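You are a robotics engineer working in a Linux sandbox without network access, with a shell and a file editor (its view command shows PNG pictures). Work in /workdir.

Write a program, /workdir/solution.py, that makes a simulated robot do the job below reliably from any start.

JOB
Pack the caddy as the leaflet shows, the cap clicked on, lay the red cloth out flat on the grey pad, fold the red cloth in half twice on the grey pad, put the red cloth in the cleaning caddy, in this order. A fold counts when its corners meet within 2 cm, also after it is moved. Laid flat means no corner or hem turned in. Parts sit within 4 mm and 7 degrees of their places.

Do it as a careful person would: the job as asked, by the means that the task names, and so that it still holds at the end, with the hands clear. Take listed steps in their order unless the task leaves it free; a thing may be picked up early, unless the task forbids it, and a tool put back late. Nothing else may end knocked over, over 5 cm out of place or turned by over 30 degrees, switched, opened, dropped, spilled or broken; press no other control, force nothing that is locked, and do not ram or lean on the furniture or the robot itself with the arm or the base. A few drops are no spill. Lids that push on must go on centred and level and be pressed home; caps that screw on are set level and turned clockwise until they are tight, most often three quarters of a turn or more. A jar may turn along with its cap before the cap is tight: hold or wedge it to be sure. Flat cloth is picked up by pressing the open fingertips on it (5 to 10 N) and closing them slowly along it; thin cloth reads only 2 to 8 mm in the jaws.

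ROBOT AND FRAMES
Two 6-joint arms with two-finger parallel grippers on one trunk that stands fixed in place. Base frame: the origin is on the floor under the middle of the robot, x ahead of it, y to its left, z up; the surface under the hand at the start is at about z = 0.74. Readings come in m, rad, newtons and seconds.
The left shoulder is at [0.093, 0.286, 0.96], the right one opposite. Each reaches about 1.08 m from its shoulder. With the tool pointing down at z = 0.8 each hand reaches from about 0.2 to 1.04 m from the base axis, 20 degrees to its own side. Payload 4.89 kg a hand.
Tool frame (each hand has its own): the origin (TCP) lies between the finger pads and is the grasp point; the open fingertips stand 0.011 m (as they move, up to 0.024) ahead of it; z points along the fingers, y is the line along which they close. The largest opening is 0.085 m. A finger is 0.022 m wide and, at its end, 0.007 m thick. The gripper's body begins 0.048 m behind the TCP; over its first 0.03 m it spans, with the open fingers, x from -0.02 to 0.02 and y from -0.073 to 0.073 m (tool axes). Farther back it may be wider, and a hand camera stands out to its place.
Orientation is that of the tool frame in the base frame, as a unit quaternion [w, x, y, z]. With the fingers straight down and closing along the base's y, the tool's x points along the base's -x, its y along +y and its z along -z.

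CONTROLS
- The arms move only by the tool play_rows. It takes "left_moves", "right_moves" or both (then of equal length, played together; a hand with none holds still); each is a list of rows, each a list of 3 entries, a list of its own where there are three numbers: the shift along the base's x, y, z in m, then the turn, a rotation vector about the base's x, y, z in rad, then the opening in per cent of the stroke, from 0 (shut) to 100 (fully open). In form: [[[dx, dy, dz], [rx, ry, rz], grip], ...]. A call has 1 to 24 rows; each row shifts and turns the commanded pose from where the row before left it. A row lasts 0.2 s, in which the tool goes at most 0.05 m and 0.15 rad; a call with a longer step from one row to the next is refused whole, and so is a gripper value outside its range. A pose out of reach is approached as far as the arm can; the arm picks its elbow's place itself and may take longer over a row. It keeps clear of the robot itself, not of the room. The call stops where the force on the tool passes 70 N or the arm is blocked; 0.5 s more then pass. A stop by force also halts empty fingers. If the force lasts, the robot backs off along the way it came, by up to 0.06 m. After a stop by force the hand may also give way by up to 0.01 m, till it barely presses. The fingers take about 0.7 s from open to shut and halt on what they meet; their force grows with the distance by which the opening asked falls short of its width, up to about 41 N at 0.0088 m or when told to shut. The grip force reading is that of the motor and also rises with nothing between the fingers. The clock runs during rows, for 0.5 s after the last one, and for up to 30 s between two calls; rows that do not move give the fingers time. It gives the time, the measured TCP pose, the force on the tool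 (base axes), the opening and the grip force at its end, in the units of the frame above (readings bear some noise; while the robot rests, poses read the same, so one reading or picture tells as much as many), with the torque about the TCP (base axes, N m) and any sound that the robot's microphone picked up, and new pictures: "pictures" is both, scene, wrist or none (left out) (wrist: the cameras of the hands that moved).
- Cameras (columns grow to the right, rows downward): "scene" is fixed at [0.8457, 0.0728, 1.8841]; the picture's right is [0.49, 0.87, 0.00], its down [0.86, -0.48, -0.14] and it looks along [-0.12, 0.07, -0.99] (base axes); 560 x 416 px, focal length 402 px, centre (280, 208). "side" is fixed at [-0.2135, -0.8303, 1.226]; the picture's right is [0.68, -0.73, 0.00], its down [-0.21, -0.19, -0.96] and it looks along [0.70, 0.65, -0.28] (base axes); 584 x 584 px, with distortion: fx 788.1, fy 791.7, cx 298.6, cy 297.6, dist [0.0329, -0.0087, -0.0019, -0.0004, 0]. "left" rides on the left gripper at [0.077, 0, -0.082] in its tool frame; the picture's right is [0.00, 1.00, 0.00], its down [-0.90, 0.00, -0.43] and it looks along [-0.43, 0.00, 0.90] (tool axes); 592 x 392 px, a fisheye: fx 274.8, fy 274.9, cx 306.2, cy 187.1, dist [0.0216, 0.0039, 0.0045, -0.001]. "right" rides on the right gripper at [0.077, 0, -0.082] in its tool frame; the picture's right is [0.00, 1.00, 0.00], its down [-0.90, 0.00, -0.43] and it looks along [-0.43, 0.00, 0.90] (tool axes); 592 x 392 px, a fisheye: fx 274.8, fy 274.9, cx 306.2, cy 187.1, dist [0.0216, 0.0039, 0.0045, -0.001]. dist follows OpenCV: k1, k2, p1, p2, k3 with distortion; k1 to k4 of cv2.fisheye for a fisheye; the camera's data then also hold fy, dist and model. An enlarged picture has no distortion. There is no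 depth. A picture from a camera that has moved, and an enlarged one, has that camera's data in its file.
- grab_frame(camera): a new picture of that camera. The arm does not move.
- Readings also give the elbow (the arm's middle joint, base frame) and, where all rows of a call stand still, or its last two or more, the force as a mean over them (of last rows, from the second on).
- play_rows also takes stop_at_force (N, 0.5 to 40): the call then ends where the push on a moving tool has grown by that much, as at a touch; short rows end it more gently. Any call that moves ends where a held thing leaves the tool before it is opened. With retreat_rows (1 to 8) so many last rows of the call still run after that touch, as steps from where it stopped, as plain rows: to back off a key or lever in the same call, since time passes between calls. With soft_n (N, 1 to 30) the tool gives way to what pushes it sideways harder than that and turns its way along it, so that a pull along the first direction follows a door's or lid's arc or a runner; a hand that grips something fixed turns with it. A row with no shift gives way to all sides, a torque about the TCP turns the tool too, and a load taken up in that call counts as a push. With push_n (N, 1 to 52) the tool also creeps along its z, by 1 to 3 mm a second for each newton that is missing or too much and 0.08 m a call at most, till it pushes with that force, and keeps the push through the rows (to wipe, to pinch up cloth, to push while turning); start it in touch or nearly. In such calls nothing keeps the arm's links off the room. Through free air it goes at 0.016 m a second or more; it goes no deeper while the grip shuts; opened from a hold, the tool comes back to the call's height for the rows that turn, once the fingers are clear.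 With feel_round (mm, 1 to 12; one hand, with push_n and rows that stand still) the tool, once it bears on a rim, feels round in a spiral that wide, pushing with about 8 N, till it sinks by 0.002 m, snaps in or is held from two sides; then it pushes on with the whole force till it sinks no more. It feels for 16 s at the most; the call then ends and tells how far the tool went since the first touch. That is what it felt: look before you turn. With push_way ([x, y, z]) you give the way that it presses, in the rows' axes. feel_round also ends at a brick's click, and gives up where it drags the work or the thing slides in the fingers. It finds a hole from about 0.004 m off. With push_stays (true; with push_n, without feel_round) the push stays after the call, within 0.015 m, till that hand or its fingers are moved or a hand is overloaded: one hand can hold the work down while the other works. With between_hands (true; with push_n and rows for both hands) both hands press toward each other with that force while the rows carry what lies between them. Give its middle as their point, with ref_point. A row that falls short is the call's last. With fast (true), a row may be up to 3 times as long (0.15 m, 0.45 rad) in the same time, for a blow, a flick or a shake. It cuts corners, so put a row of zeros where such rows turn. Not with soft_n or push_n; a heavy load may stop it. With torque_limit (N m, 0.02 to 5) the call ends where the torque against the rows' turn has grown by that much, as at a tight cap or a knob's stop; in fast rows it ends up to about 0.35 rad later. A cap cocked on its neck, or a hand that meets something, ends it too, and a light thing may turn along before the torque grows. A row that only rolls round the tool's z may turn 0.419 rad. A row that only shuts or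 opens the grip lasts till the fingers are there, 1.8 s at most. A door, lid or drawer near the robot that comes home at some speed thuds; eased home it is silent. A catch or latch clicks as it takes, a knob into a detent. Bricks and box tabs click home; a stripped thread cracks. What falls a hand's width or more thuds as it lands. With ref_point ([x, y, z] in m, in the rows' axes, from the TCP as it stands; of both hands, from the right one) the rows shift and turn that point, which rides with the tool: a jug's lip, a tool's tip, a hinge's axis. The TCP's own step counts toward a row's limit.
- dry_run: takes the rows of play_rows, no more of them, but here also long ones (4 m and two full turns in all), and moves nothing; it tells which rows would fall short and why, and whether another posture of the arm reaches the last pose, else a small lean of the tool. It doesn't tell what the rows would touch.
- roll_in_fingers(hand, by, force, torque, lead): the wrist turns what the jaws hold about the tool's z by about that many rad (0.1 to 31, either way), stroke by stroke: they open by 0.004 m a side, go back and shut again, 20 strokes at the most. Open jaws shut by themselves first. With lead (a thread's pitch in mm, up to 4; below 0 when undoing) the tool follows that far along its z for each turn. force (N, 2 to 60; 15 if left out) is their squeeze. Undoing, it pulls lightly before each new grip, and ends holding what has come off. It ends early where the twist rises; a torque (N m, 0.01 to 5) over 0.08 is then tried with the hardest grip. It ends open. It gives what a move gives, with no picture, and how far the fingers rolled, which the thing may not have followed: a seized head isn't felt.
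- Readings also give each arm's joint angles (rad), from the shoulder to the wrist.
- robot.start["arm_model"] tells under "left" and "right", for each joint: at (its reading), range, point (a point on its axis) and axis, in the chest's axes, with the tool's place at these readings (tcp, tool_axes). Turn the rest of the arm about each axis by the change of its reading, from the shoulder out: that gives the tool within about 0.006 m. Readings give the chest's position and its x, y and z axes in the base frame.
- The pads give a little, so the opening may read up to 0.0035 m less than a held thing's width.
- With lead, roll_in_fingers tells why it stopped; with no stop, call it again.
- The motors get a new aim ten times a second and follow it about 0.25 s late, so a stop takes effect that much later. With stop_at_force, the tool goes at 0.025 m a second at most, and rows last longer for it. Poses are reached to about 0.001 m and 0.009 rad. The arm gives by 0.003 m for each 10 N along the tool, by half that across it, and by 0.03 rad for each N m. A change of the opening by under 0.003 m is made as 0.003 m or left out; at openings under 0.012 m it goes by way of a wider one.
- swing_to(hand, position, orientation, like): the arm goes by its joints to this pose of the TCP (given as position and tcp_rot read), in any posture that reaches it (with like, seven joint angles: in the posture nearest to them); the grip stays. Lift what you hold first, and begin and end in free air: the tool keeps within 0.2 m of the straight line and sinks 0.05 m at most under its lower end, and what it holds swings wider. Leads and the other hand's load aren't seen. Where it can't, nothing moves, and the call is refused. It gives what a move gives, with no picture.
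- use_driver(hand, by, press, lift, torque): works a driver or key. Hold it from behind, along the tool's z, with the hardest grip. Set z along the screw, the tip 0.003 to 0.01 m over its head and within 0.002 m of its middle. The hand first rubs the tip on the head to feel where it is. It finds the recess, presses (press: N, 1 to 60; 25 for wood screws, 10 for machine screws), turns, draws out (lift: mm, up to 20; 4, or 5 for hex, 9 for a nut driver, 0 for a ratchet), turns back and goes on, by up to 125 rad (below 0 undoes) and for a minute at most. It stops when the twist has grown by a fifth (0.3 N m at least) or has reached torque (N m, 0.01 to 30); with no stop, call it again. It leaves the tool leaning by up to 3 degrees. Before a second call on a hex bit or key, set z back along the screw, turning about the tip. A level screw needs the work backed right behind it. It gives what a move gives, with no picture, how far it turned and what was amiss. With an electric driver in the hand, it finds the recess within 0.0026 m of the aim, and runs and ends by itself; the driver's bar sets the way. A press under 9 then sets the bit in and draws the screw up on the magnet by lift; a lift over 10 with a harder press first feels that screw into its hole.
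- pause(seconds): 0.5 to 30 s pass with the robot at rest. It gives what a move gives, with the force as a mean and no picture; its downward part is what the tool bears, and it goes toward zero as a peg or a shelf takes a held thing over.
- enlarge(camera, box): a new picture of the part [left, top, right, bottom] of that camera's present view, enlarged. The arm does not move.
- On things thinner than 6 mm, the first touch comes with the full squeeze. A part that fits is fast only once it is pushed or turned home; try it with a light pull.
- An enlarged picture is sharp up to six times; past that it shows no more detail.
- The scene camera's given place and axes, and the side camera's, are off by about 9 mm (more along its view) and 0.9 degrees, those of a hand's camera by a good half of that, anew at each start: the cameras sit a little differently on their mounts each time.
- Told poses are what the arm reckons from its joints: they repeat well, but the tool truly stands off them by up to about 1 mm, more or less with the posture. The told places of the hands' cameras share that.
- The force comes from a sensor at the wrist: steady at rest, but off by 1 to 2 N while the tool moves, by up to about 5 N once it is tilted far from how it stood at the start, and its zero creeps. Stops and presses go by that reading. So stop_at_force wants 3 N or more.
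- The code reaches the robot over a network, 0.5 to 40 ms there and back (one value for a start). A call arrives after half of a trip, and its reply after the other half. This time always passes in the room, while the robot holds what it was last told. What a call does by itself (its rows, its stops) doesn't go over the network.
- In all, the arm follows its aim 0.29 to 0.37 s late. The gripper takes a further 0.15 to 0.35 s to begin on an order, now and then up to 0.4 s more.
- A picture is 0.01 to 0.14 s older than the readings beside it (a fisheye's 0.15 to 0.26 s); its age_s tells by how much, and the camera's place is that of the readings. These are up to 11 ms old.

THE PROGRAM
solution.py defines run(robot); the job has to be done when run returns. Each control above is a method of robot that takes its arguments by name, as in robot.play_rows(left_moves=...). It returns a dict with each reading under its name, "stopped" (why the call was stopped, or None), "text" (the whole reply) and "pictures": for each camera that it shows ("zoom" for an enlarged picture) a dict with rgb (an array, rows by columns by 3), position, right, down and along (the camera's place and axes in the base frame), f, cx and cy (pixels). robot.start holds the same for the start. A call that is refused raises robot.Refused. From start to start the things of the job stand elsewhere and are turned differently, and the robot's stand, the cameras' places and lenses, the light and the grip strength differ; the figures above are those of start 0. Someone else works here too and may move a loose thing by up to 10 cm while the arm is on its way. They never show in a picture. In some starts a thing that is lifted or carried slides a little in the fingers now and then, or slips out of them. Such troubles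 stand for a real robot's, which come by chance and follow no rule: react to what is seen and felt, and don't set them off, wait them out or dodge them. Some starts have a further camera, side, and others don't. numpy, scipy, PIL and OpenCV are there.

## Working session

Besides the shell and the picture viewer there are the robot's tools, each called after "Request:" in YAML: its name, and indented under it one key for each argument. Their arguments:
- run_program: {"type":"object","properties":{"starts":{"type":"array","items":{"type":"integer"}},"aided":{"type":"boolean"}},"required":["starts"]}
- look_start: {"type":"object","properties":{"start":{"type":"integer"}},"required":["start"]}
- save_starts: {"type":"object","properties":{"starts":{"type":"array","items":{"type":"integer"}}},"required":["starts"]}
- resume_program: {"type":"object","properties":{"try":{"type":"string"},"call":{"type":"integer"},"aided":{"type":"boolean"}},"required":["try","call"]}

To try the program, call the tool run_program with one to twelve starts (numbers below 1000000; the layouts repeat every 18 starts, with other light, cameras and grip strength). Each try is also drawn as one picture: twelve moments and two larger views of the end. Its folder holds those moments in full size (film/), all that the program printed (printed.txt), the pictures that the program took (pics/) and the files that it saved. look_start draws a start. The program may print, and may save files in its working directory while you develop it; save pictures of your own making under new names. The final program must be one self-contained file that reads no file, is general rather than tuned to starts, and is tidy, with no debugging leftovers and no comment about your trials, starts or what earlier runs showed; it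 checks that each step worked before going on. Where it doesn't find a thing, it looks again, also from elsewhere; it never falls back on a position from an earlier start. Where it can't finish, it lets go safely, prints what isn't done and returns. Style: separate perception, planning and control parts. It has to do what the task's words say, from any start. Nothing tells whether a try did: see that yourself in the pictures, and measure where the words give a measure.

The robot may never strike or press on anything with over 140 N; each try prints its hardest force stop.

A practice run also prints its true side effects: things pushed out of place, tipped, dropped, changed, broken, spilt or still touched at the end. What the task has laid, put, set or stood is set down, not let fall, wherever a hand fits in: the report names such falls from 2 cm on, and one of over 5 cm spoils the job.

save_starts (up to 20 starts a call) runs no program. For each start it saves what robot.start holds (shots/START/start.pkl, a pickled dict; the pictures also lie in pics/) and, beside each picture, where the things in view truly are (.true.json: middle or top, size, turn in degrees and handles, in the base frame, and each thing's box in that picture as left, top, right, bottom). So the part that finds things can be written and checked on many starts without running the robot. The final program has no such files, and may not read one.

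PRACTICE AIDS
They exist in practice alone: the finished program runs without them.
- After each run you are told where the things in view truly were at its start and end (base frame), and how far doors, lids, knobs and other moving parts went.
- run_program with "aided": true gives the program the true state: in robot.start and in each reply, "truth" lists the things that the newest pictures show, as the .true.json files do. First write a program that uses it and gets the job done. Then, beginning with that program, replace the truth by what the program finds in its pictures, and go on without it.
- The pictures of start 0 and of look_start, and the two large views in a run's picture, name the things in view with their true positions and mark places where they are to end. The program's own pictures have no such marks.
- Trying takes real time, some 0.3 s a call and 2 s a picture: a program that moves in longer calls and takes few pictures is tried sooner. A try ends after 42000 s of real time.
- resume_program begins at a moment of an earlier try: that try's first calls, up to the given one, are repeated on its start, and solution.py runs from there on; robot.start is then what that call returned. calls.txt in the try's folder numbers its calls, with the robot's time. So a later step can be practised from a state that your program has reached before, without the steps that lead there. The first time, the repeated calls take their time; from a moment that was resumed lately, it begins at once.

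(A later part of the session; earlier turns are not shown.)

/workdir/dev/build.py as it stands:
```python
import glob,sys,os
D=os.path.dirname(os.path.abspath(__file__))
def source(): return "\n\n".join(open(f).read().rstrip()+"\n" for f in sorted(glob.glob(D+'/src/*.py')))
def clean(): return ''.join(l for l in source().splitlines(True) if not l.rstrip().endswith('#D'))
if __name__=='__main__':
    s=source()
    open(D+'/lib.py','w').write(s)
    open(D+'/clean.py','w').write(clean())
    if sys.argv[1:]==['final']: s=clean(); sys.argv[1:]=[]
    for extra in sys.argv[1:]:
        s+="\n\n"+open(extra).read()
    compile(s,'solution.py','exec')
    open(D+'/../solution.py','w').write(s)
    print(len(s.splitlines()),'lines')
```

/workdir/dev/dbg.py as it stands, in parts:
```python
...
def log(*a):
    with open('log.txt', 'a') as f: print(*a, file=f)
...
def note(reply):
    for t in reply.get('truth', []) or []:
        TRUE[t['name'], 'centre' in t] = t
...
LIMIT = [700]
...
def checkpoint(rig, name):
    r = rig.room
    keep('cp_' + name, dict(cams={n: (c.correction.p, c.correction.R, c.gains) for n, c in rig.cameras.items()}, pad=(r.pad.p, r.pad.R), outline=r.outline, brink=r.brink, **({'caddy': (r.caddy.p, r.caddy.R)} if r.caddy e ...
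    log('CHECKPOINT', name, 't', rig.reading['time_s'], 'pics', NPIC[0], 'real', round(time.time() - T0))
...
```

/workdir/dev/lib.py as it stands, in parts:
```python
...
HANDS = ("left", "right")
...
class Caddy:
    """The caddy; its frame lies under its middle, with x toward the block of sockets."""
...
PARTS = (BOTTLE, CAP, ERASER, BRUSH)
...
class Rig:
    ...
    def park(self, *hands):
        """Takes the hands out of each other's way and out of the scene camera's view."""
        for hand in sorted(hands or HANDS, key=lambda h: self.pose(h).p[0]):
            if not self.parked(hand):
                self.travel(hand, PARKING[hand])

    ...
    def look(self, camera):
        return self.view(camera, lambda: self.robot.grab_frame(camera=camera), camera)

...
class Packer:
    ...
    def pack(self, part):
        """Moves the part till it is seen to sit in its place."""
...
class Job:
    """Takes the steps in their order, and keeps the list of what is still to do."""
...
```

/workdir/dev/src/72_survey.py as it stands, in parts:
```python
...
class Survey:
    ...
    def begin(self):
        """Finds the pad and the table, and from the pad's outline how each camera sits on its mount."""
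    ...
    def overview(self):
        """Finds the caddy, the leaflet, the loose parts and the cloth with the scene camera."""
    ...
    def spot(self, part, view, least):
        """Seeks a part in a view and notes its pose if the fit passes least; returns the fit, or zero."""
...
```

```bash
cd /workdir/dev; cat src/70_ctl.py src/57_grasps.py src/30_fixtures.py
```

```text
# ======================================================================================
# Control: the robot's motions and senses
# ======================================================================================

ROW_SHIFT, ROW_TURN, ROWS_PER_CALL = 0.046, 0.144, 24
PATIENCE = 4000.0  # s after which no new attempt is begun
PARKING = {"left": Pose([0.45, 0.5, 1.05], tool_axes()), "right": Pose([0.45, -0.5, 1.05], tool_axes())}


def other_hand(hand):
    return HANDS[hand == HANDS[0]]


class Rig:
    """Keeps the newest readings, turns poses into rows and takes the pictures."""

    def __init__(self, robot, room):
        self.robot, self.room = robot, room
        self.reading = robot.start
        chest = np.array(robot.start["chest position"])
        self.arms = {h: ArmModel(robot.start["arm_model"][h], chest) for h in HANDS}
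        self.cameras = {name: Camera(name, robot.start["pictures"][name],
                                     self.pose(name) if name in HANDS else None)
                        for name in HANDS + ("scene",)}
        self.asked = {h: self.gap(h) for h in HANDS}
        self.loads = dict.fromkeys(HANDS)
        self.still = True

    def pose(self, hand):
        w, x, y, z = self.reading[hand + "_tcp_rot"]
        return Pose(self.reading[hand + "_position"], Rotation.from_quat([x, y, z, w]).as_matrix())

    def gap(self, hand):
        return self.reading[hand + "_finger_gap"]

    def force(self, hand):
        return np.array(self.reading[hand + "_wrist_force"])

    def squeeze(self, hand):
        return self.reading[hand + "_grip_force"]

    def heard(self, *sounds):
        return any(line.startswith("heard") and sound in line
                   for line in self.reading["text"].splitlines() for sound in sounds)

    def attempts(self, count):
        """Counts attempts, as long as there is time for them."""
        return itertools.takewhile(lambda _: self.reading["time_s"] < PATIENCE, range(count))

    def balls(self, hand):
        return self.arms[hand].balls(self.pose(hand), self.gap(hand))

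    def play(self, paths, gaps=None, **options):
        """Plays one row for each pose of the hands' paths; tells whether a touch ended it."""
        count = len(next(iter(paths.values())))
        gaps = {h: np.broadcast_to((gaps or {}).get(h, self.asked[h]), count) for h in paths}
        last = {h: self.pose(h) for h in paths}
        for hand, path in paths.items():
            if not all(self.arms[hand].reaches(pose, 0.001) for pose in path):
                raise Trouble("the %s hand cannot reach along its path" % hand)
        for first in range(0, count, ROWS_PER_CALL):
            moves = {}
            for hand, path in paths.items():
                rows = []
                for i in range(first, min(first + ROWS_PER_CALL, count)):
                    self.asked[hand] = float(np.clip(gaps[hand][i], 0.0, STROKE))
                    rows.append([(path[i].p - last[hand].p).tolist(),
                                 turn_between(last[hand].R, path[i].R).tolist(),
                                 100.0 * self.asked[hand] / STROKE])
                    last[hand] = path[i]
                moves[hand + "_moves"] = rows
            try:
                self.reading, self.still = self.robot.play_rows(**moves, **options), False
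            except self.robot.Refused as refusal:
                raise Trouble("the robot refused a move: %s" % refusal) from refusal
            played(self, paths, count, options)  #D
            reason = self.reading["stopped"]
            if reason and ("as much as was asked" in reason
                           or "feel_round" in options and "left the tool" not in reason):
                return True
            if reason or "out of reach" in self.reading["text"]:
                raise Stopped(reason or "a pose was out of reach")
        return False

    def move(self, goals, gaps=None, step=ROW_SHIFT, **options):
        """Moves the hands together along straight lines through their lists of poses."""
        goals = {h: [self.pose(h)] + (g if isinstance(g, list) else [g]) for h, g in goals.items()}
        paths = {h: [] for h in goals}
        for leg in range(1, len(next(iter(goals.values())))):
            count = 1
            for poses in goals.values():
                a, b = poses[leg - 1], poses[leg]
                count = max(count, math.ceil(np.linalg.norm(b.p - a.p) / step),
                            math.ceil(np.linalg.norm(turn_between(a.R, b.R)) / ROW_TURN))
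            for hand, poses in goals.items():
                paths[hand] += [poses[leg - 1].toward(poses[leg], (i + 1) / count)
                                for i in range(count)]
        return self.play(paths, gaps, **options)

    def grip(self, gaps, rows=1, **options):
        """Takes the fingers to these openings, in so many rows."""
        return self.play({h: [self.pose(h)] * rows for h in gaps},
                         {h: np.linspace(self.asked[h], g, rows + 1)[1:] for h, g in gaps.items()},
                         **options)

    def travel(self, hand, goal, gap=None):
        """Takes the hand, with what it holds, round the obstacles to the goal."""
        widest = max(self.gap(hand), gap or 0.0)
        other = self.balls(other_hand(hand))
        if ball_gap(self.arms[hand].balls(goal, self.gap(hand) if gap is None else gap), other) < -0.008:
            raise Trouble("the hands are in each other's way")
        route = plan_route(self.arms[hand], self.pose(hand), goal, widest, self.room, other, self.loads[hand])
        self.move({hand: route}, None if gap is None else {hand: gap})

    def parked(self, hand):
        return np.linalg.norm(self.pose(hand).p - PARKING[hand].p) < 0.01

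    def park(self, *hands):
        """Takes the hands out of each other's way and out of the scene camera's view."""
        for hand in sorted(hands or HANDS, key=lambda h: self.pose(h).p[0]):
            if not self.parked(hand):
                self.travel(hand, PARKING[hand])

    def rest(self, seconds=0.5):
        self.reading, self.still = self.robot.pause(seconds=seconds), True

    def view(self, camera, take, key):
        if not self.still:
            self.rest()
        balls = [self.balls(hand) for hand in HANDS if hand != camera]
        if camera in HANDS:
            tool, own = self.pose(camera), placed_balls(self.pose(camera), self.gap(camera))
            balls.append(own[tool.inverse().apply(own[:, :3])[:, 2] > -0.06])
        blockers = np.vstack(balls) + [0.0, 0.0, 0.0, 0.002]
        reply = take()
        pictured(self, camera, reply)  #D
        return View(self.cameras[camera], reply["pictures"][key], blockers)

    def look(self, camera):
        return self.view(camera, lambda: self.robot.grab_frame(camera=camera), camera)

    def zoom(self, camera, point, size):
        """An enlarged view that is about this high (m) at the point."""
        own = self.cameras[camera]
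        eye = (self.pose(camera) @ own.mount if camera in HANDS else own.mount) @ own.correction
        shape = np.array([1.0, 1.0]) if camera in HANDS else own.lens.size / own.lens.size[1]
        half = min(own.lens.f[0] * math.atan(size / 2 / np.linalg.norm(point - eye.p)), 190.0) * shape
        middle = np.clip(own.lens.pixels(eye.inverse().apply(point)), half, own.lens.size - half)
        box = [int(v) for v in np.concatenate([middle - half, middle + half])]
        return self.view(camera, lambda: self.robot.enlarge(camera=camera, box=box), "zoom")
# ======================================================================================
# Planning: grasps, and the moves that take a part to its seat
# ======================================================================================

STAND_OFF, RAKE = 0.07, 0.05
CAMERA_AXIS = unit([-0.43, 0.0, 0.9])


def backed_off(tool, distance):
    return tool.shifted(-distance * tool.R[:, 2])


class Grasp:
    """Where the tool is in a part's frame; depth is how far the fingertips pass the grip point."""

    def __init__(self, tool, width, squeeze, depth):
        self.tool, self.width, self.depth = tool, width, depth
        self.opening, self.closing = min(width + 0.02, STROKE), width - squeeze
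        side, tip = width / 2 + 0.007, finger_reach(width)
        self.fingertips = np.array(brick((-0.011, 0.011), (-side, side), (tip,)))

    @classmethod
    def all_of(cls, part):
        grasps, shape = [], Boxes(part.boxes(Pose(np.zeros(3))))
        for point, axis, width, squeeze in part.grips:
            for angle, depth in itertools.product(np.radians(np.arange(0, 360, 10)),
                                                  (0.019, 0.013, 0.008, 0.003, -0.001)):
                along = turn(angle * np.array(axis)) @ -UP
                tool = Pose(np.array(point) - along * (finger_reach(width) - depth),
                            np.column_stack([np.cross(axis, along), axis, along]))
                grasp = cls(tool, width, squeeze, depth)
                if shape.gap(placed_balls(tool, grasp.opening)) > 0.003:
                    grasps.append(grasp)
        return grasps


class Transfer:
    """One hand takes a part from one pose to another; each is the twin that the grasp refers to."""

    def __init__(self, hand, grasp, source, target, cost):
        self.hand, self.grasp, self.source, self.target, self.cost = hand, grasp, source, target, cost


class PartPlanner:
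    """Finds the hands and grasps that take one part to its seat, by way of the pad if need be."""

    def __init__(self, part, arms, room):
        self.part, self.arms, self.room = part, arms, room
        self.grasps = Grasp.all_of(part)

    def cost(self, arm, grasp, tool, hard, soft):
        """How awkward it is to hold the part with the tool at this pose; None where it cannot be."""
        if tool.R[2, 2] > -0.3 or abs(tool.R[2, 1]) > (0.14 if self.part.round else 0.35) or not arm.reaches(tool):
            return None
        spare, roll, _ = arm.posture(tool)
        if abs(roll) > arm.roll_limit - 0.25:
            return None
        tips = tool.apply(grasp.fingertips)
        ground = (tips[:, 2] - self.room.level_at(tips)).min()
        if ground < 0.0015 or not (arm.reaches(backed_off(tool, STAND_OFF), 0.008)
                                   and arm.reaches(tool.raised(0.072), 0.006)):
            return None
        balls = arm.balls(tool, grasp.opening)
        body = balls[(balls[:, :3] - tool.p) @ tool.R[:, 2] < -0.02]
        swept = np.vstack([balls, placed_balls(backed_off(tool, 0.035), grasp.opening),
                           placed_balls(backed_off(tool, STAND_OFF), grasp.opening)])
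        free = min(hard.gap(swept), (body[:, 2] - body[:, 3]).min() - self.room.pad.p[2])
        if free < 0.003:
            return None
        slant = math.acos(-tool.R[2] @ CAMERA_AXIS)
        return (0.5 * math.acos(-tool.R[2, 2]) ** 2 + 0.25 * slant ** 2 + 0.03 * roll ** 2
                + 60 * max(0.02 - free, 0) + 30 * max(0.035 - spare, 0)
                + 10 * np.clip(0.01 - soft.gap(swept), 0, 0.04)
                + 30 * (0.019 - grasp.depth) + 60 * max(0.004 - ground, 0) + 3 * abs(tool.R[2, 1]))

    def holds(self, pose):
        """For each hand and grasp that can hold the part at this pose: the cost and the best twin."""
        hard = Boxes(self.room.boxes(without=self.part, cloth=False))
        soft = Boxes([self.room.heap] if self.room.heap else [])
        options = {}
        for hand, arm in self.arms.items():
            if np.linalg.norm(pose.p - arm.base) > 1.16:
                continue
            for twin in (Pose(pose.p, pose.R @ t) for t in self.part.twins):
                for grasp in self.grasps:
                    cost = self.cost(arm, grasp, twin @ grasp.tool, hard, soft)
                    if cost is not None and cost < options.get((hand, grasp), (np.inf,))[0]:
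                        options[hand, grasp] = (cost, twin)
        return options

    def relay_point(self):
        """A free place on the pad that both hands reach."""
        boxes = Boxes(self.room.boxes(without=self.part))
        points = self.room.pad.apply(brick(np.arange(-0.06, 0.11, 0.02), np.arange(-0.1, 0.11, 0.02), (0,)))
        farthest = np.max([np.linalg.norm(points - arm.base, axis=1) for arm in self.arms.values()], axis=0)
        return points[np.argmin(farthest - 3 * np.minimum(boxes.distances(points + 0.02 * UP), 0.11))]

    def first_transfer(self, pose):
        """The first move of the cheapest sequence from this pose to the seat; None if there is none."""
        places = [pose, self.room.seat(self.part)]
        options = [self.holds(p) for p in places]
        if not options[0]:
            return None
        point = self.relay_point()
        for number, rest in enumerate([None] + self.part.rests[:2]):
            if rest is not None:
                alike = self.part.round and rest[2, 2] > 0.9
                stops = [self.part.resting(turn(UP * yaw) @ rest, point, point[2])
                         for yaw in ([0.0] if alike else np.radians(np.arange(0, 360, 30)))]
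                options += [self.holds(stop) for stop in stops]
            transfer, total = self.cheapest(options)
            if transfer and (number or total < 4.5):
                return transfer
        return None

    @staticmethod
    def cheapest(options):
        """Shortest way from the first place to the second: its first move, and its cost."""
        def link(a, b):
            key = min(a.keys() & b.keys(), key=lambda k: a[k][0] + b[k][0], default=None)
            return key and Transfer(*key, a[key][1], b[key][1], 2.0 + a[key][0] + b[key][0])

        queue, done, order = [(0.0, 0, 0, None)], set(), itertools.count(1)
        while queue:
            total, _, place, first = heapq.heappop(queue)
            if place == 1:
                return first, total
            if place not in done:
                done.add(place)
                for other in set(range(len(options))) - done:
                    move = link(options[place], options[other])
                    if move:
                        heapq.heappush(queue, (total + move.cost, next(order), other, first or move))
        return None, np.inf

    def raking(self, pose):
        """A hand, its pose and the way by which its shut fingertips draw the part out of a tight place, or None."""
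        part, room = self.part, self.room
        hard, balls = Boxes(room.boxes(without=part, cloth=False)), part.balls_at(pose)
        middle = np.linalg.norm((balls[:, :3] - pose.p)[:, :2], axis=1) < 0.016
        top, home = (balls[middle, 2] + balls[middle, 3]).max(), bearing(room.pad.p - pose.p)
        rolls = part.round and abs(pose.R[2, 2]) < 0.5

        def awkward(way):
            free = hard.gap(part.balls_at(pose.shifted(RAKE * way)))
            return abs(wrap(bearing(way) - home)) + 2 * rolls * abs(way @ pose.R[:, 2]) - 40 * min(free, 0.025)

        ways = sorted(map(heading, home + np.arange(-2.0, 2.1, 0.25)), key=awkward)
        for behind, way, lean, hand in itertools.product((0.7, 0.55, 0.4) if rolls else (0.0,), ways[:8],
                                                         np.arange(0.0, 1.1, 0.15), HANDS):
            arm, across = self.arms[hand], way - (way @ pose.R[:, 2]) * pose.R[:, 2]
            point = at_height(pose.p, top - 0.004) - behind * part.size[0] * (across + 0.4 * UP)
            R = tool_axes(arm.outward(point), lean)
            tool = Pose(point - finger_reach(0.0) * R[:, 2], R)
            stages = [tool.raised(0.06), tool, tool.shifted(RAKE * way)]
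            if all(arm.reaches(q, 0.006) and hard.gap(arm.balls(q, 0.0)) > 0.0 for q in stages):
                return hand, tool, way
        return None

    def resting_place(self, hand, grasp):
        """Where on the pad this hand can set the part down, as it holds it."""
        point, options = self.relay_point(), []
        hard = Boxes(self.room.boxes(without=self.part, cloth=False))
        for (number, rest), twin, yaw in itertools.product(
                enumerate(self.part.rests), self.part.twins, np.radians(np.arange(0, 360, 30))):
            pose = self.part.resting(turn(UP * yaw) @ rest @ twin, point, point[2] + 0.002)
            cost = self.cost(self.arms[hand], grasp, pose @ grasp.tool, hard, Boxes([]))
            if cost is not None:
                options.append((cost + number, pose.raised(-0.002)))
        if not options:
            raise Trouble("there is no place to set the %s down" % self.part.name)
        return min(options, key=lambda option: option[0])[1]
# ======================================================================================
# Perception: the pad, the caddy and the leaflet
# ======================================================================================

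TABLE_HEIGHT = 0.74
WORK_AREA = ((0.9, 0.0, TABLE_HEIGHT), (0.9, 1.7))


def best_rectangle(plan, inside, around, size, yaws):
    """The level pose of a rectangle that is full of one mask and ringed by another."""
    reach = int(np.hypot(*size) / 2 / plan.step) + 8
    grid = np.stack(np.meshgrid(*[np.arange(-reach, reach + 1)] * 2), -1) * plan.step
    best = (-1.0, None)
    for yaw in yaws:
        beyond = (np.abs(grid @ turn(UP * yaw)[:2, :2]) - np.array(size) / 2).max(-1)
        body, ring = beyond < 0, (beyond > 0) & (beyond < 0.015)
        score = sum(share * cv2.filter2D(mask.astype(np.float32), -1,
                                         (kernel / kernel.sum()).astype(np.float32),
                                         borderType=cv2.BORDER_CONSTANT)
                    for share, mask, kernel in ((0.6, inside, body), (0.4, around, ring)))
        _, top, _, cell = cv2.minMaxLoc(score)
        if top > best[0]:
            best = (top, Pose(plan.point(cell), turn(UP * yaw)))
    return best


class Pad:
    """The grey pad; its frame lies in the middle of its top."""

    SIDE, THICKNESS = 0.356, 0.004

    @classmethod
    def edges(cls, eye):
        edges = Edges.frame(np.zeros(3), [cls.SIDE] * 2, NOT_GREEN, 0.008)
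        flank_shows = ((eye - edges.points) * edges.outward).sum(1) > 0
        edges.points[flank_shows, 2] = -cls.THICKNESS
        return edges

    @classmethod
    def spot(cls, view):
        plan = Plan(*WORK_AREA, 0.005)
        colours = Colours(plan.picture(view))
        score, pose = best_rectangle(plan, colours.dark & plan.seen(view), colours.green,
                                     [cls.SIDE] * 2, np.radians(np.arange(-45, 45, 3)))
        return pose.raised(cls.THICKNESS) if score > 0.6 else None


def calibrate(pad, views, pad_doubt, height_doubt=1e-5):
    """Fits the pad's pose, and the way each camera sits on its mount, to views of the pad.

    Returns the pose and, for each view, the share of the pad's outline that fits."""
    cameras = list({v.camera.name: v.camera for v in views}.values())
    before = {c.name: c.correction for c in cameras}
    doubt = np.concatenate([[pad_doubt, pad_doubt, height_doubt, 4 * pad_doubt]] + [
        [0.004] * 3 + [0.008] * 3 if c.name in HANDS else [0.01] * 3 + [0.02] * 3 for c in cameras])

    def unpack(x):
        return (pad.nudged(np.array([x[0], x[1], x[2], 0, 0, x[3]])),
                {c.name: before[c.name].nudged(x[4 + 6 * i:10 + 6 * i])
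                 for i, c in enumerate(cameras)})

    def misses(x):
        pose, corrections = unpack(x)
        return np.concatenate([m.misses(pose, m.view.told @ corrections[m.view.camera.name])
                               for m in matches])

    x, pose = np.zeros(len(doubt)), pad
    for reach in (0.022, 0.014, 0.008, 0.004, 0.003):
        matches = [Matches(v, pose, Pad.edges(pose.inverse().apply(v.pose.p)), reach) for v in views]
        x = solve(misses, doubt, x, 0.4 * reach)
        pose, corrections = unpack(x)
        for camera in cameras:
            camera.correction = corrections[camera.name]
    return pose, [(np.abs(m.misses(pose)) < 0.0012).sum() / max(m.tried, 1) for m in matches]


def aim_camera(view, seen, true):
    """Turns the view's camera on its mount so that what it saw at one point lies at another."""
    a, b = (unit(view.pose.inverse().apply(p)) for p in (seen, true))
    view.camera.correction = view.camera.correction @ Pose(np.zeros(3), turn(np.cross(a, b)))


class Caddy:
    """The caddy; its frame lies under its middle, with x toward the block of sockets."""

    SIZE, BLOCK, HEIGHT = (0.28, 0.224), 0.07, 0.042
    WALL, WALL_HEIGHT, FLOOR, SOCKET_DEPTH = 0.007, 0.028, 0.006, 0.034
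    TRAY_MIDDLE = np.array([-0.031, 0.0, FLOOR])
    ROUND_SOCKET = np.array([0.105, 0.068, HEIGHT])
    WIDE_SOCKET = np.array([0.105, -0.003, HEIGHT])
    SMALL_SOCKET = np.array([0.105, -0.072, HEIGHT])

    @classmethod
    def edges(cls, eye):
        edges = (Edges.ring(cls.ROUND_SOCKET, 0.022, BRIGHT, inward=True)
                 + Edges.frame(cls.WIDE_SOCKET, (0.047, 0.027), BRIGHT, 0.003, inward=True)
                 + Edges.frame(cls.SMALL_SOCKET, (0.018, 0.018), BRIGHT, 0.002, inward=True))
        top = Edges.frame(np.array([0.105, 0.0, cls.HEIGHT]), (cls.BLOCK, cls.SIZE[1]), WOODEN)
        top = top.only((top.outward[:, 0] > -0.5) & (((eye - top.points) * top.outward).sum(1) < 0))
        foot = Edges.frame(np.zeros(3), cls.SIZE, WOODEN, 0.008)
        return edges + top + foot.only(((eye - foot.points) * foot.outward).sum(1) > 0.02)

    @classmethod
    def spot(cls, view, table):
        plan = Plan(at_height(WORK_AREA[0], table + 0.025), WORK_AREA[1], 0.005)
        colours = Colours(plan.picture(view))
        score, pose = best_rectangle(plan, colours.wood, ~colours.wood, cls.SIZE,
                                     np.radians(np.arange(-90, 90, 4)))
        if score < 0.65:
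            return None
        guesses = [Pose(at_height(pose.p, table), pose.R @ turn(UP * a)) for a in np.arange(4) * math.pi / 2]
        return max((cls.refine(g, [view], 0.02) for g in guesses), key=lambda fit: fit[1])[0]

    @classmethod
    def refine(cls, pose, views, reach=0.005):
        return fit_pose(cls, pose, views, [reach, reach, 0.0007, 0, 0, 4 * reach],
                        [r for r in (0.02, 0.01, 0.005, 0.0025, 0.0015) if r <= reach])

    @classmethod
    def boxes(cls, pose):
        (length, width), wall, high = cls.SIZE, cls.WALL, cls.WALL_HEIGHT
        shapes = [((0.105, 0, cls.HEIGHT / 2), (cls.BLOCK, width, cls.HEIGHT)),
                  (((wall - length) / 2, 0, high / 2), (wall, width, high)),
                  ((0, (width - wall) / 2, high / 2), (length, wall, high)),
                  ((0, (wall - width) / 2, high / 2), (length, wall, high))]
        return [Box(pose @ Pose(middle), size) for middle, size in shapes]


def spot_leaflet(view, pad):
    """A box round the leaflet, which leans back from its lower edge behind the pad."""
    plan = Plan(pad.apply([0.3, 0.0, -Pad.THICKNESS]), (0.4, 1.1), 0.004)
    colours = Colours(plan.picture(view))
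    white = colours.grey & (colours.level > 1.45 * np.median(colours.level[colours.green]))
    white = cv2.morphologyEx(white.astype(np.uint8), cv2.MORPH_CLOSE, np.ones((3, 3)))
    labels, count = ndimage.label(white)
    sizes = np.bincount(labels.ravel(), minlength=2)[1:]
    foot, yaw, width = pad.apply([Pad.SIDE / 2, 0.0, 0.0]), 0.0, 0.7
    if count and sizes.max() * plan.step ** 2 > 0.01:
        sheet = labels == 1 + sizes.argmax()
        rows = np.flatnonzero(sheet.any(1))
        front = plan.point(np.column_stack([sheet[rows].argmax(1), rows]))
        best = 0
        for angle in np.radians(np.arange(-35, 36, 1.0)):
            depth = front @ heading(angle)
            near = depth < np.sort(depth)[4] + 0.007
            if near.sum() > max(best, 40):
                best, side = near.sum(), front[near] @ heading(angle + math.pi / 2)
                foot = (np.sort(depth)[4] * heading(angle)
                        + (side.min() + side.max()) / 2 * heading(angle + math.pi / 2))
                yaw, width = angle, np.ptp(side) + 0.02
    leaning = Pose(at_height(foot, plan.z), turn(UP * yaw) @ turn([0.0, 0.55, 0.0]))
    return Box(leaning @ Pose([0.05, 0.0, 0.16]), (0.1, width, 0.38))


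def spot_table(view, pad):
    """The outline of the green table; beside the pad it goes as far both ways as the view shows of one."""
    plan = Plan(at_height(WORK_AREA[0], pad.p[2] - Pad.THICKNESS), WORK_AREA[1], 0.005)
    green = Colours(plan.picture(view)).green & plan.seen(view)
    green = cv2.morphologyEx(green.astype(np.uint8), cv2.MORPH_OPEN, np.ones((5, 5)))
    labels, _ = ndimage.label(green)
    large = np.flatnonzero(np.bincount(labels.ravel()) * plan.step ** 2 > 0.02)
    shown, half = plan.points[np.isin(labels, large) & (labels > 0)], Pad.SIDE / 2 + 0.008
    reach = np.abs(pad.inverse().apply(shown)[:, 1]).max(initial=half)
    return ConvexHull(np.vstack([shown, pad.apply(brick((-half, half), (-reach, reach), (0,)))])[:, :2]).equations


def within(outline, points, margin=0.0):
    return (np.asarray(points)[..., :2] @ outline[:, :2].T + outline[:, 2] < margin).all(-1)


def spot_heap(view, table, outline):
    """A box round the cloth, however it lies."""
    plan = Plan(at_height(WORK_AREA[0], table + 0.015), WORK_AREA[1], 0.005)
    pink = Colours(plan.picture(view)).rosy & plan.seen(view) & within(outline, plan.points, -0.01)
    labels, _ = ndimage.label(cv2.morphologyEx(pink.astype(np.uint8), cv2.MORPH_CLOSE, np.ones((7, 7))))
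    sizes = np.bincount(labels.ravel(), minlength=2)[1:]
    if sizes.max() * plan.step ** 2 < 0.003:
        return None
    cells = np.argwhere(labels == 1 + sizes.argmax())[:, ::-1].astype(np.float32)
    middle, size, angle = cv2.minAreaRect(cells)
    return Box(Pose(at_height(plan.point(middle), table + 0.03), turn(UP * math.radians(angle))),
               np.append(np.array(size) * plan.step, 0.06))
```

```bash
cd /workdir/dev; cat > b_r.py <<'EOF'
def run(robot):
    LIMIT[0] = 1e9
    try:
        t = robot.start['time_s']
        robot.start['pictures'] = {}
        for n in HANDS + ('scene',):
            r = robot.grab_frame(camera=n); note(r); robot.start['pictures'][n] = r['pictures'][n]
        job = Job(robot); room = job.rig.room
        job.survey.begin()
        k = 1 if t < 250 else 3
        room.packed = set(PARTS[:k])
        job.survey.overview()
        checkpoint(job.rig, 'again')
        job.packer.pack(PARTS[k])
        log('PACKED')
    except Exception:
        log(traceback.format_exc())
EOF
python3 build.py dbg.py b_r.py
```

```text
3472 lines
```

Request:
resume_program:
  try: "051_start111"
  call: 116
  aided: true

```text
start 111: the program ran to its end; ended at 262 s after 48 calls; force stops 0; side effects: none; picture: runs/052_start111/film.png
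truly, at the start (base frame, m): mister bottle middle [0.936, 0.342, 0.803], turned -80.0 degrees; felt eraser middle [0.865, 0.233, 0.782], turned -20.0 degrees; dusting brush middle [0.635, 0.234, 0.748], turned 0.0 degrees; mister cap middle [0.938, 0.273, 0.756], turned 91.0 degrees; red cloth middle [0.752, 0.245, 0.761], its own corners [[0.73, 0.343, 0.741], [0.803, 0.286, 0.745], [0.703, 0.123, 0.745], [0.709, 0.281, 0.741]], 24% lying open; grey pad top [0.78, -0.035, 0.744], turned -90.0 degrees; cleaning caddy top [0.739, -0.345, 0.746], turned -90.0 degrees; cleaning caddy middle [0.77, -0.345, 0.761], turned -90.0 degrees
truly, at the end (base frame, m): mister bottle middle [0.875, -0.277, 0.811], turned 179.0 degrees; felt eraser middle [0.864, 0.233, 0.782], turned -20.0 degrees; dusting brush middle [0.635, 0.234, 0.748], turned 0.0 degrees; mister cap middle [0.931, 0.244, 0.756], turned -130.0 degrees; red cloth middle [0.752, 0.245, 0.761], its own corners [[0.73, 0.343, 0.741], [0.803, 0.286, 0.745], [0.703, 0.123, 0.745], [0.709, 0.281, 0.741]], 24% lying open; grey pad top [0.78, -0.035, 0.744], turned -90.0 degrees; cleaning caddy top [0.739, -0.345, 0.746], turned -90.0 degrees; cleaning caddy middle [0.77, -0.345, 0.761], turned -90.0 degrees
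```

Request:
resume_program:
  try: "051_start115"
  call: 204
  aided: true

```text
start 115: the program ran to its end; ended at 412 s after 48 calls; force stops 0; side effects: none; picture: runs/053_start115/film.png
truly, at the start (base frame, m): mister bottle middle [0.86, 0.266, 0.803], turned 30.0 degrees; felt eraser middle [0.989, 0.389, 0.782], turned -93.0 degrees; dusting brush middle [0.661, 0.312, 0.748], turned 9.0 degrees; mister cap middle [0.877, 0.404, 0.756], turned 154.0 degrees; red cloth middle [0.764, 0.298, 0.761], its own corners [[0.737, 0.383, 0.741], [0.808, 0.341, 0.748], [0.71, 0.19, 0.746], [0.729, 0.348, 0.743]], 23% lying open; grey pad top [0.78, 0.015, 0.744], turned -90.0 degrees; cleaning caddy top [0.739, -0.295, 0.746], turned -90.0 degrees; cleaning caddy middle [0.77, -0.295, 0.761], turned -90.0 degrees
truly, at the end (base frame, m): mister bottle middle [0.875, -0.226, 0.811], turned -143.0 degrees; felt eraser middle [0.876, -0.298, 0.79], turned 90.0 degrees; dusting brush middle [0.661, 0.312, 0.748], turned 9.0 degrees; mister cap middle [0.875, -0.226, 0.864], turned -179.0 degrees; red cloth middle [0.764, 0.298, 0.761], its own corners [[0.737, 0.383, 0.741], [0.808, 0.341, 0.748], [0.71, 0.19, 0.746], [0.729, 0.348, 0.743]], 23% lying open; grey pad top [0.78, 0.015, 0.744], turned -90.0 degrees; cleaning caddy top [0.739, -0.295, 0.746], turned -90.0 degrees; cleaning caddy middle [0.77, -0.295, 0.761], turned -90.0 degrees
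```

```bash
cd /workdir/runs; tail -25 052_start111/log.txt | cut -c1-220; tail -25 053_start115/log.txt | cut -c1-220
```

```text
  File "solution.py", line 3467, in run
    job.survey.overview()
    ~~~~~~~~~~~~~~~~~~~^^
  File "solution.py", line 2388, in overview
    rig.park()
    ~~~~~~~~^^
  File "solution.py", line 2262, in park
    self.travel(hand, PARKING[hand])
    ~~~~~~~~~~~^^^^^^^^^^^^^^^^^^^^^
  File "solution.py", line 2252, in travel
    route = plan_route(self.arms[hand], self.pose(hand), goal, widest, self.room, other, self.loads[hand])
  File "solution.py", line 1382, in plan_route
    boxes = Boxes(room.boxes(without=load and load[0]) + [room.slab(0.0)])
                  ~~~~~~~~~~^^^^^^^^^^^^^^^^^^^^^^^^^^
  File "solution.py", line 1361, in boxes
    return (self.part_boxes(without) + ([] if self.caddy is None else Caddy.boxes(self.caddy))
            ~~~~~~~~~~~~~~~^^^^^^^^^
  File "solution.py", line 1355, in part_boxes
    poses = {**self.loose, **{part: self.seat(part) for part in self.packed}}
                                    ~~~~~~~~~^^^^^^
  File "solution.py", line 1340, in seat
    return self.caddy @ self.SEATS[part]
           ~~~~~~~~~~~^~~~~~~~~~~~~~~~~~
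TypeError: unsupported operand type(s) for @: 'NoneType' and 'Pose'

  File "solution.py", line 3467, in run
    job.survey.overview()
    ~~~~~~~~~~~~~~~~~~~^^
  File "solution.py", line 2388, in overview
    rig.park()
    ~~~~~~~~^^
  File "solution.py", line 2262, in park
    self.travel(hand, PARKING[hand])
    ~~~~~~~~~~~^^^^^^^^^^^^^^^^^^^^^
  File "solution.py", line 2252, in travel
    route = plan_route(self.arms[hand], self.pose(hand), goal, widest, self.room, other, self.loads[hand])
  File "solution.py", line 1382, in plan_route
    boxes = Boxes(room.boxes(without=load and load[0]) + [room.slab(0.0)])
                  ~~~~~~~~~~^^^^^^^^^^^^^^^^^^^^^^^^^^
  File "solution.py", line 1361, in boxes
    return (self.part_boxes(without) + ([] if self.caddy is None else Caddy.boxes(self.caddy))
            ~~~~~~~~~~~~~~~^^^^^^^^^
  File "solution.py", line 1355, in part_boxes
    poses = {**self.loose, **{part: self.seat(part) for part in self.packed}}
                                    ~~~~~~~~~^^^^^^
  File "solution.py", line 1340, in seat
    return self.caddy @ self.SEATS[part]
           ~~~~~~~~~~~^~~~~~~~~~~~~~~~~~
TypeError: unsupported operand type(s) for @: 'NoneType' and 'Pose'
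```

```bash
cd /workdir/dev; python3 - <<'EOF'
s=open('b_r.py').read()
s=s.replace("        room.packed = set(PARTS[:k])\n","        job.rig.park(); room.caddy = Caddy.spot(job.rig.look('scene'), room.table)\n        room.packed = set(PARTS[:k])\n")
open('b_r.py','w').write(s)
EOF
python3 build.py dbg.py b_r.py
```

```text
3473 lines
```

Request:
resume_program:
  try: "051_start111"
  call: 116
  aided: true

```text
start 111: the program ran to its end; ended at 355 s after 116 calls; force stops 0; side effects: none; picture: runs/054_start111/film.png
truly, at the start (base frame, m): mister bottle middle [0.936, 0.342, 0.803], turned -80.0 degrees; felt eraser middle [0.865, 0.233, 0.782], turned -20.0 degrees; dusting brush middle [0.635, 0.234, 0.748], turned 0.0 degrees; mister cap middle [0.938, 0.273, 0.756], turned 91.0 degrees; red cloth middle [0.752, 0.245, 0.761], its own corners [[0.73, 0.343, 0.741], [0.803, 0.286, 0.745], [0.703, 0.123, 0.745], [0.709, 0.281, 0.741]], 24% lying open; grey pad top [0.78, -0.035, 0.744], turned -90.0 degrees; cleaning caddy top [0.739, -0.345, 0.746], turned -90.0 degrees; cleaning caddy middle [0.77, -0.345, 0.761], turned -90.0 degrees
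truly, at the end (base frame, m): mister bottle middle [0.875, -0.277, 0.811], turned 179.0 degrees; felt eraser middle [0.864, 0.233, 0.782], turned -20.0 degrees; dusting brush middle [0.635, 0.234, 0.748], turned 0.0 degrees; mister cap middle [0.875, -0.277, 0.864], turned 53.0 degrees; red cloth middle [0.752, 0.245, 0.761], its own corners [[0.73, 0.343, 0.741], [0.803, 0.286, 0.745], [0.703, 0.123, 0.745], [0.709, 0.281, 0.741]], 24% lying open; grey pad top [0.78, -0.035, 0.744], turned -90.0 degrees; cleaning caddy top [0.739, -0.345, 0.746], turned -90.0 degrees; cleaning caddy middle [0.77, -0.345, 0.761], turned -90.0 degrees
```

Request:
resume_program:
  try: "051_start115"
  call: 204
  aided: true

```text
start 115: the program ran to its end; ended at 461 s after 81 calls; force stops 0; side effects: none; picture: runs/055_start115/film.png
truly, at the start (base frame, m): mister bottle middle [0.86, 0.266, 0.803], turned 30.0 degrees; felt eraser middle [0.989, 0.389, 0.782], turned -93.0 degrees; dusting brush middle [0.661, 0.312, 0.748], turned 9.0 degrees; mister cap middle [0.877, 0.404, 0.756], turned 154.0 degrees; red cloth middle [0.764, 0.298, 0.761], its own corners [[0.737, 0.383, 0.741], [0.808, 0.341, 0.748], [0.71, 0.19, 0.746], [0.729, 0.348, 0.743]], 23% lying open; grey pad top [0.78, 0.015, 0.744], turned -90.0 degrees; cleaning caddy top [0.739, -0.295, 0.746], turned -90.0 degrees; cleaning caddy middle [0.77, -0.295, 0.761], turned -90.0 degrees
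truly, at the end (base frame, m): mister bottle middle [0.875, -0.226, 0.811], turned -143.0 degrees; felt eraser middle [0.876, -0.298, 0.79], turned 90.0 degrees; dusting brush middle [0.875, -0.367, 0.816], turned 90.0 degrees; mister cap middle [0.875, -0.226, 0.864], turned -179.0 degrees; red cloth middle [0.764, 0.299, 0.76], its own corners [[0.737, 0.383, 0.741], [0.808, 0.341, 0.748], [0.71, 0.19, 0.745], [0.729, 0.349, 0.743]], 23% lying open; grey pad top [0.78, 0.015, 0.744], turned -90.0 degrees; cleaning caddy top [0.739, -0.295, 0.746], turned -90.0 degrees; cleaning caddy middle [0.77, -0.295, 0.761], turned -90.0 degrees
```

```bash
cd /workdir/runs; grep -v "^    t" 054_start111/log.txt | cut -c1-200; echo ======; sed -n '/CHECKPOINT/,$p' 055_start115/log.txt | cut -c1-220; grep -v "^    t" 055_start115/log.txt | head -12
```

```text
calibrated [ 0.7794 -0.0345  0.7437] [0.94 0.86 0.91 0.93 0.96 0.95 0.95 0.95 0.94 0.87]
touched [ 0.7795 -0.0345  0.7435]
brink True 0.1905109769658449 0.5889608056994675 [-0.4  0.3 -0.9]
  caddy fits [np.float64(0.93), np.float64(0.93)]
  spot felt eraser scene 0.88 [0.8625 0.2355 0.782 ]
  spot dusting brush scene 0.81 [0.6328 0.2372 0.7475]
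  spot mister cap scene 0.54 [0.9359 0.2515 0.754 ]
  spot mister cap scene 0.0 None
  spot mister cap scene 0.54 [0.9359 0.2515 0.754 ]
overview caddy err [ 1.8 -0.5 -0.5] yaw 0.6/-90.0 heap (array([0.7356, 0.2304, 0.7695]), array([0.1211, 0.0495, 0.03  ])) 
    felt eraser err [-1.5  2.5  0. ] tilt 0.0/0 
    dusting brush err [-2.2  3.2 -0.5] tilt 90.0/90
CHECKPOINT again t 262.9 pics 18 real 73
  caddy fits [np.float64(0.92), np.float64(0.92)]
  spot felt eraser scene 0.88 [0.8624 0.2355 0.782 ]
  spot dusting brush scene 0.81 [0.6327 0.2372 0.7475]
  spot mister cap scene 0.87 [0.93   0.2471 0.7555]
overview caddy err [ 1.9 -0.5 -0.8] yaw 0.5/-90.0 heap (array([0.7356, 0.2304, 0.7695]), array([0.1211, 0.0495, 0.03  ])) 
    felt eraser err [-1.6  2.5  0. ] tilt 0.0/0 
    dusting brush err [-2.3  3.2 -0.5] tilt 90.0/90 
    mister cap err [-1.   3.1 -0.5] tilt 0.0/180
  check mister cap 0.89 err [ 0.6  0.1 -0.5] tilt 0.0/180
  joint 2 err [-0.9  1.3 -0.5] tilt 0.0/180
  hollow 1.09 0.89
mister cap left [0.9301 0.2453 0.7555] [ 0.7193 -0.0149  0.758 ] 4.7 0.029 0.003
  check mister cap 0.87 err [ 0.3  1.1 -0.5] tilt 0.0/180
  joint 3 err [ 0.1  0.7 -0.5] tilt 0.0/180
  check mister cap 0.85 err [ 0.2  0.9 -0.5] tilt 0.0/180
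  joint 3 err [ 0.3  0.5 -0.5] tilt 0.0/180
  held mister cap err [-0.5  0.6 -0.5] tilt 0.0/180
mister cap right [ 0.7193 -0.0149  0.758 ] [ 0.8762 -0.2765  0.8632] 4.3 0.029 0.003
  check mister cap 0.97 err [-1.2  1.3  0. ] tilt 90.0/89
  joint 1 err [-1.2  1.3  0. ] tilt 90.0/89
  check mister cap 0.93 err [-2.   1.3  0. ] tilt 90.0/89
  joint 2 err [-1.6  1.3  0. ] tilt 90.0/89
  held mister cap err [-1.6  1.3  0. ] tilt 89.7/89
  caddy 1.0 err [-0.5 -0.7  0.9] yaw 0.5/-90.0
  lowered False 18.2
  down -0.8
  caddy 1.0 err [-0.2  0.1  0.7] yaw 0.4/-90.0
  seated mister cap [np.float64(0.98), np.float64(0.99), np.float64(0.49)] [-0.0179 -0.0721  1.4555] 0.017 err [-0.8  0.9  1.2] tilt 1.0/0
  caddy 0.99 err [-0.2  0.2  0.8] yaw 0.4/-90.0
  caddy 1.0 err [-0.2  0.1  0.7] yaw 0.4/-90.0
  seated mister cap [np.float64(0.98), np.float64(0.98), np.float64(0.47)] [ 0.0479 -0.2303  0.2217] 0.02 err [-0.6  0.6  0.9] tilt 1.1/0
PACKED
======
CHECKPOINT again t 417.7 pics 16 real 71
dusting brush right [0.6625 0.3143 0.7474] [ 0.8748 -0.3685  0.8146] 5.0 0.038 -0.001
    t425.5 21  r [0.6754 0.2349 0.9073] gap 58.1 gf 0 F [-0.5  0.2  1. ]  
  check dusting brush 0.83 err [ 0.5  1.3 -0.6] tilt 90.0/90
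  joint 2 err [ 1.2  1.7 -0.6] tilt 90.0/90
    t428.8 3  r [0.6741 0.2361 0.8182] gap 58.1 gf 0 F [-0.5  0.   1.2]  
  check dusting brush 0.79 err [ 1.4  1.5 -0.6] tilt 90.0/90
  joint 3 err [ 1.2  1.6 -0.6] tilt 90.0/90
    t430.9 1  r [0.6743 0.2406 0.8111] gap 58.1 gf 0 F [-0.4 -0.1  0.9]  
    t434.2 13 {'stop_at_force': 8.0} r [0.6674 0.2791 0.766 ] gap 58.1 gf 0 F [-0.3 -0.4  1.7]  
    t436.4 1  r [0.6674 0.279  0.766 ] gap 37.9 gf 24 F [-0.1 -0.7  1.4]  
  held dusting brush err [ 0.9  1.6 -0.6] tilt 89.8/90
  in hand dusting brush 0.83 [2.3 1.  0.3] [ 0.2 -4.9 -0.2] err [1.6 2.6 0.7] tilt 85.3/90
    t438.9 4  r [0.6674 0.2789 0.8107] gap 37.9 gf 25 F [-0.3 -0.1  0.8]  
    t444.1 22  r [ 0.856  -0.3683  0.9182] gap 37.9 gf 24 F [-0.2 -0.5 -1.3]  
  caddy 0.99 err [ 0.7  0.5 -0.9] yaw -0.2/-90.0
  in hand dusting brush 0.92 [-0.5  0.3  1.1] [ 0.3 -3.2 -0.3] err [ 1.7  0.1 -2.9] tilt 2.9/0
  pivot: tip moved [ 0.5 -0.8  1.6]
    t446.2 1  r [ 0.8531 -0.3662  0.9116] gap 37.9 gf 24 F [-0.2 -0.4 -2. ]  
    t448.3 7 {'stop_at_force': 4.0} r [ 0.8536 -0.3664  0.8864] gap 37.9 gf 24 F [ 0.  -1.1 -1.9]  
    t450.8 9 {'stop_at_force': 4.0} r [ 0.8535 -0.3664  0.873 ] gap 37.9 gf 24 F [ 0.  -0.7 -2. ]  
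  lowered False 25.7
    t452.4 5 {'stop_at_force': 12.0} r [ 0.8537 -0.3668  0.8535] gap 37.9 gf 24 F [-0.2 -0.4 -1.6]  
    t454.9 7 {'stop_at_force': 8.0} r [ 0.8534 -0.3665  0.8478] gap 37.9 gf 24 F [-1.1 -0.8 -1.3] STOP stopped in row 7 (right hand): the force on the tool changed by as much as was asked; the commanded pose now lies on 
  down 0.5
    t456.1 1  r [ 0.8534 -0.3663  0.8476] gap 52.1 gf 0 F [-0.3 -1.4 -1.3]  
    t457.6 4  r [ 0.798  -0.3661  0.8906] gap 52.1 gf 0 F [-0.3 -0.5 -2. ]  
    t459.5 6  r [ 0.823  -0.3656  0.9415] gap 84.7 gf 0 F [ 0.1 -0.5 -0.3]  
  caddy 0.79 err [ 0.5  0.2 -0.7] yaw -0.2/-90.0
  seated dusting brush [np.float64(0.55), np.float64(0.27), np.float64(0.28)] [-1.2737  0.3329  1.3527] 0.037 err [-1.1  0.1  0.2] tilt 2.1/0
PACKED
calibrated [0.7808 0.0148 0.7423] [0.94 0.89 0.94 1.   0.9  0.88 0.74 0.94 0.91 0.88]
touched [0.7807 0.0147 0.7434]
brink True 0.19014581467380123 0.590551241095576 [-0.3 -0.3  0.3]
  caddy fits [np.float64(0.97), np.float64(0.97)]
  spot dusting brush scene 0.81 [0.6625 0.3143 0.7474]
overview caddy err [-0.1 -1.3 -0.9] yaw -0.1/-90.0 heap (array([0.7599, 0.2775, 0.7694]), array([0.0566, 0.104 , 0.03  ])) 
    dusting brush err [ 1.5  2.3 -0.6] tilt 90.0/90
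CHECKPOINT again t 417.7 pics 16 real 71
dusting brush right [0.6625 0.3143 0.7474] [ 0.8748 -0.3685  0.8146] 5.0 0.038 -0.001
  check dusting brush 0.83 err [ 0.5  1.3 -0.6] tilt 90.0/90
  joint 2 err [ 1.2  1.7 -0.6] tilt 90.0/90
  check dusting brush 0.79 err [ 1.4  1.5 -0.6] tilt 90.0/90
```

```bash
cd /workdir/runs; grep -c "does not go into" 04[0-9]_*/printed.txt 05[01]_*/printed.txt | grep -v ":0"; ls -d 04[0-9]_* 05[01]_* | wc -l; for f in 04[0-9]_*/log.txt 050_*/log.txt; do python3 - "$f" <<'EOF'
import sys,re
L=open(sys.argv[1]).read().split('\n')
out=[]
for i,l in enumerate(L):
    if 'pivot: tip moved' in l:
        low=next((x for x in L[i:i+8] if 'lowered' in x),'')
        m=re.search(r'\[(.*)\]',l).group(1).split()
        out.append('%s,%s %s'%(m[0],m[1],'TOUCH' if 'True' in low else 'ok'))
if out: print(sys.argv[1][:13],out)
EOF
done; cat ../dev/t17.py
```

```text
048_start57/printed.txt:1
049_start82/printed.txt:1
050_start97/printed.txt:2
051_start114/printed.txt:1
051_start115/printed.txt:3
70
043_start37/l ['9.4,-0.6 TOUCH', '-2.8,2.1 TOUCH', '0.9,-0.1 ok']
043_start38/l ['3.7,-0.7 ok']
047_start39/l ['0.9,-0.4 ok']
047_start40/l ['-2.,1.1 ok']
047_start41/l ['-1.2,0.3 ok']
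047_start42/l ['-5.5,0.6 TOUCH', '3.3,0.3 ok']
047_start43/l ['1.2,-1.4 ok']
047_start46/l ['-0.3,-0.3 ok']
047_start47/l ['0.1,0.7 ok']
047_start48/l ['-0.5,-0. ok']
047_start51/l ['0.2,-0.5 ok']
047_start53/l ['-1.1,-0.4 ok']
048_start54/l ['9.1,-0.4 ok']
048_start55/l ['-0.3,-0.6 ok']
048_start56/l ['2.3,-0.6 ok']
048_start57/l ['9.8,-1.4 TOUCH', '-7.2,1.3 TOUCH', '2.8,-1.2 ok']
048_start58/l ['-0.3,-0.2 ok']
048_start59/l ['-1.1,0.3 ok']
048_start61/l ['0.1,0.1 TOUCH', '-8.2,0.9 ok']
048_start62/l ['-0.7,0.3 ok']
048_start64/l ['-1.1,0.7 ok']
048_start66/l ['2.,-0.9 ok']
048_start68/l ['-0.6,-1.1 ok']
049_start73/l ['0.1,0.4 ok']
049_start74/l ['-1.9,0.7 ok']
049_start76/l ['5.6,-0.1 ok']
049_start78/l ['-6.2,-0.2 TOUCH', '3.5,0.4 ok']
049_start80/l ['-1.7,1.3 ok']
049_start81/l ['-0.2,-1.7 ok']
049_start82/l ['9.,-1.1 TOUCH', '-5.8,2.8 TOUCH', '2.6,-0.8 TOUCH', '-7.1,-0.7 ok']
049_start83/l ['0.1,0.2 ok']
049_start85/l ['11.6,1. TOUCH', '-1.3,-1.3 ok']
049_start87/l ['0.,-1.6 ok']
049_start88/l ['-0.2,-0.7 ok']
049_start89/l ['-0.3,-1.5 ok']
050_start101/ ['1.3,-0.2 ok']
050_start102/ ['-0.5,1.3 ok']
050_start104/ ['0.5,0.5 ok']
050_start105/ ['1.2,0.2 ok']
050_start107/ ['-1.,0.2 ok']
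050_start90/l ['23.7,0.2 ok']
050_start91/l ['0.8,0.4 ok']
050_start93/l ['-1.5,0.3 ok']
050_start94/l ['-1.8,0.8 ok']
050_start95/l ['9.1,0.5 ok']
050_start97/l ['-0.2,0.4 ok']
050_start98/l ['6.1,-0.6 ok']
from tools import *
def replay(run):
    """camera and room of an unaided run, from its first pictures"""
    P=sorted(glob.glob(run+'/pics/*.png')); cams={}
    for n in ('scene','left','right'):
        p=loadpic(next(x for x in P if x.endswith('_%s.png'%n)))
        cams[n]=Camera(n,p,told_pose(p)@Pose([0.077,0,-0.082],np.array([[0,-.9,-.43],[1,0,0],[0,-.43,.9]])/[1,.9974,.9974]).inverse() if n in HANDS else None)
    return P,cams
if __name__=='__main__':
    run='/workdir/runs/051_start111'; P,cams=replay(run); pad=Pose([0.78,-0.035,0.744])
    sc=View(cams['scene'],loadpic(run+'/pics/141_scene.png')); aim_camera(sc,Pad.spot(sc).p,pad.p); sc=View(cams['scene'],loadpic(run+'/pics/141_scene.png')); outline=spot_table(sc,pad)
    ims=[]
    for k,c in (('141_scene','scene'),('143_zoom','scene'),('167_zoom','left'),('162_zoom','left')):
        v=View(cams[c],loadpic(run+'/pics/%s.png'%k)); u=v.project(np.array([[0.931,0.244,0.76]]))[0].astype(int); h=int(0.05/v.pixel_size(np.array([0.931,0.244,0.76])))
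        C=v.colours; g=np.median(C.level[C.green]); w=(slice(max(u[1]-h,0),u[1]+h),slice(max(u[0]-h,0),u[0]+h))
        v=v.behind([spot_leaflet(sc,pad)]); q,s=spot_part(CAP,v,outline,lambda p:0.74); print(k,len(colour_blobs(v,"white",outline)),q and (q.p,q.R[2]),s)
        for im in (np.clip(v.rgb*1.6,0,255).astype(np.uint8),C.grey.astype(np.uint8)*255,C.white.astype(np.uint8)*255): ims.append(cv2.resize(im[w],(300,300),interpolation=cv2.INTER_NEAREST))
    show(ims,6,300)
```

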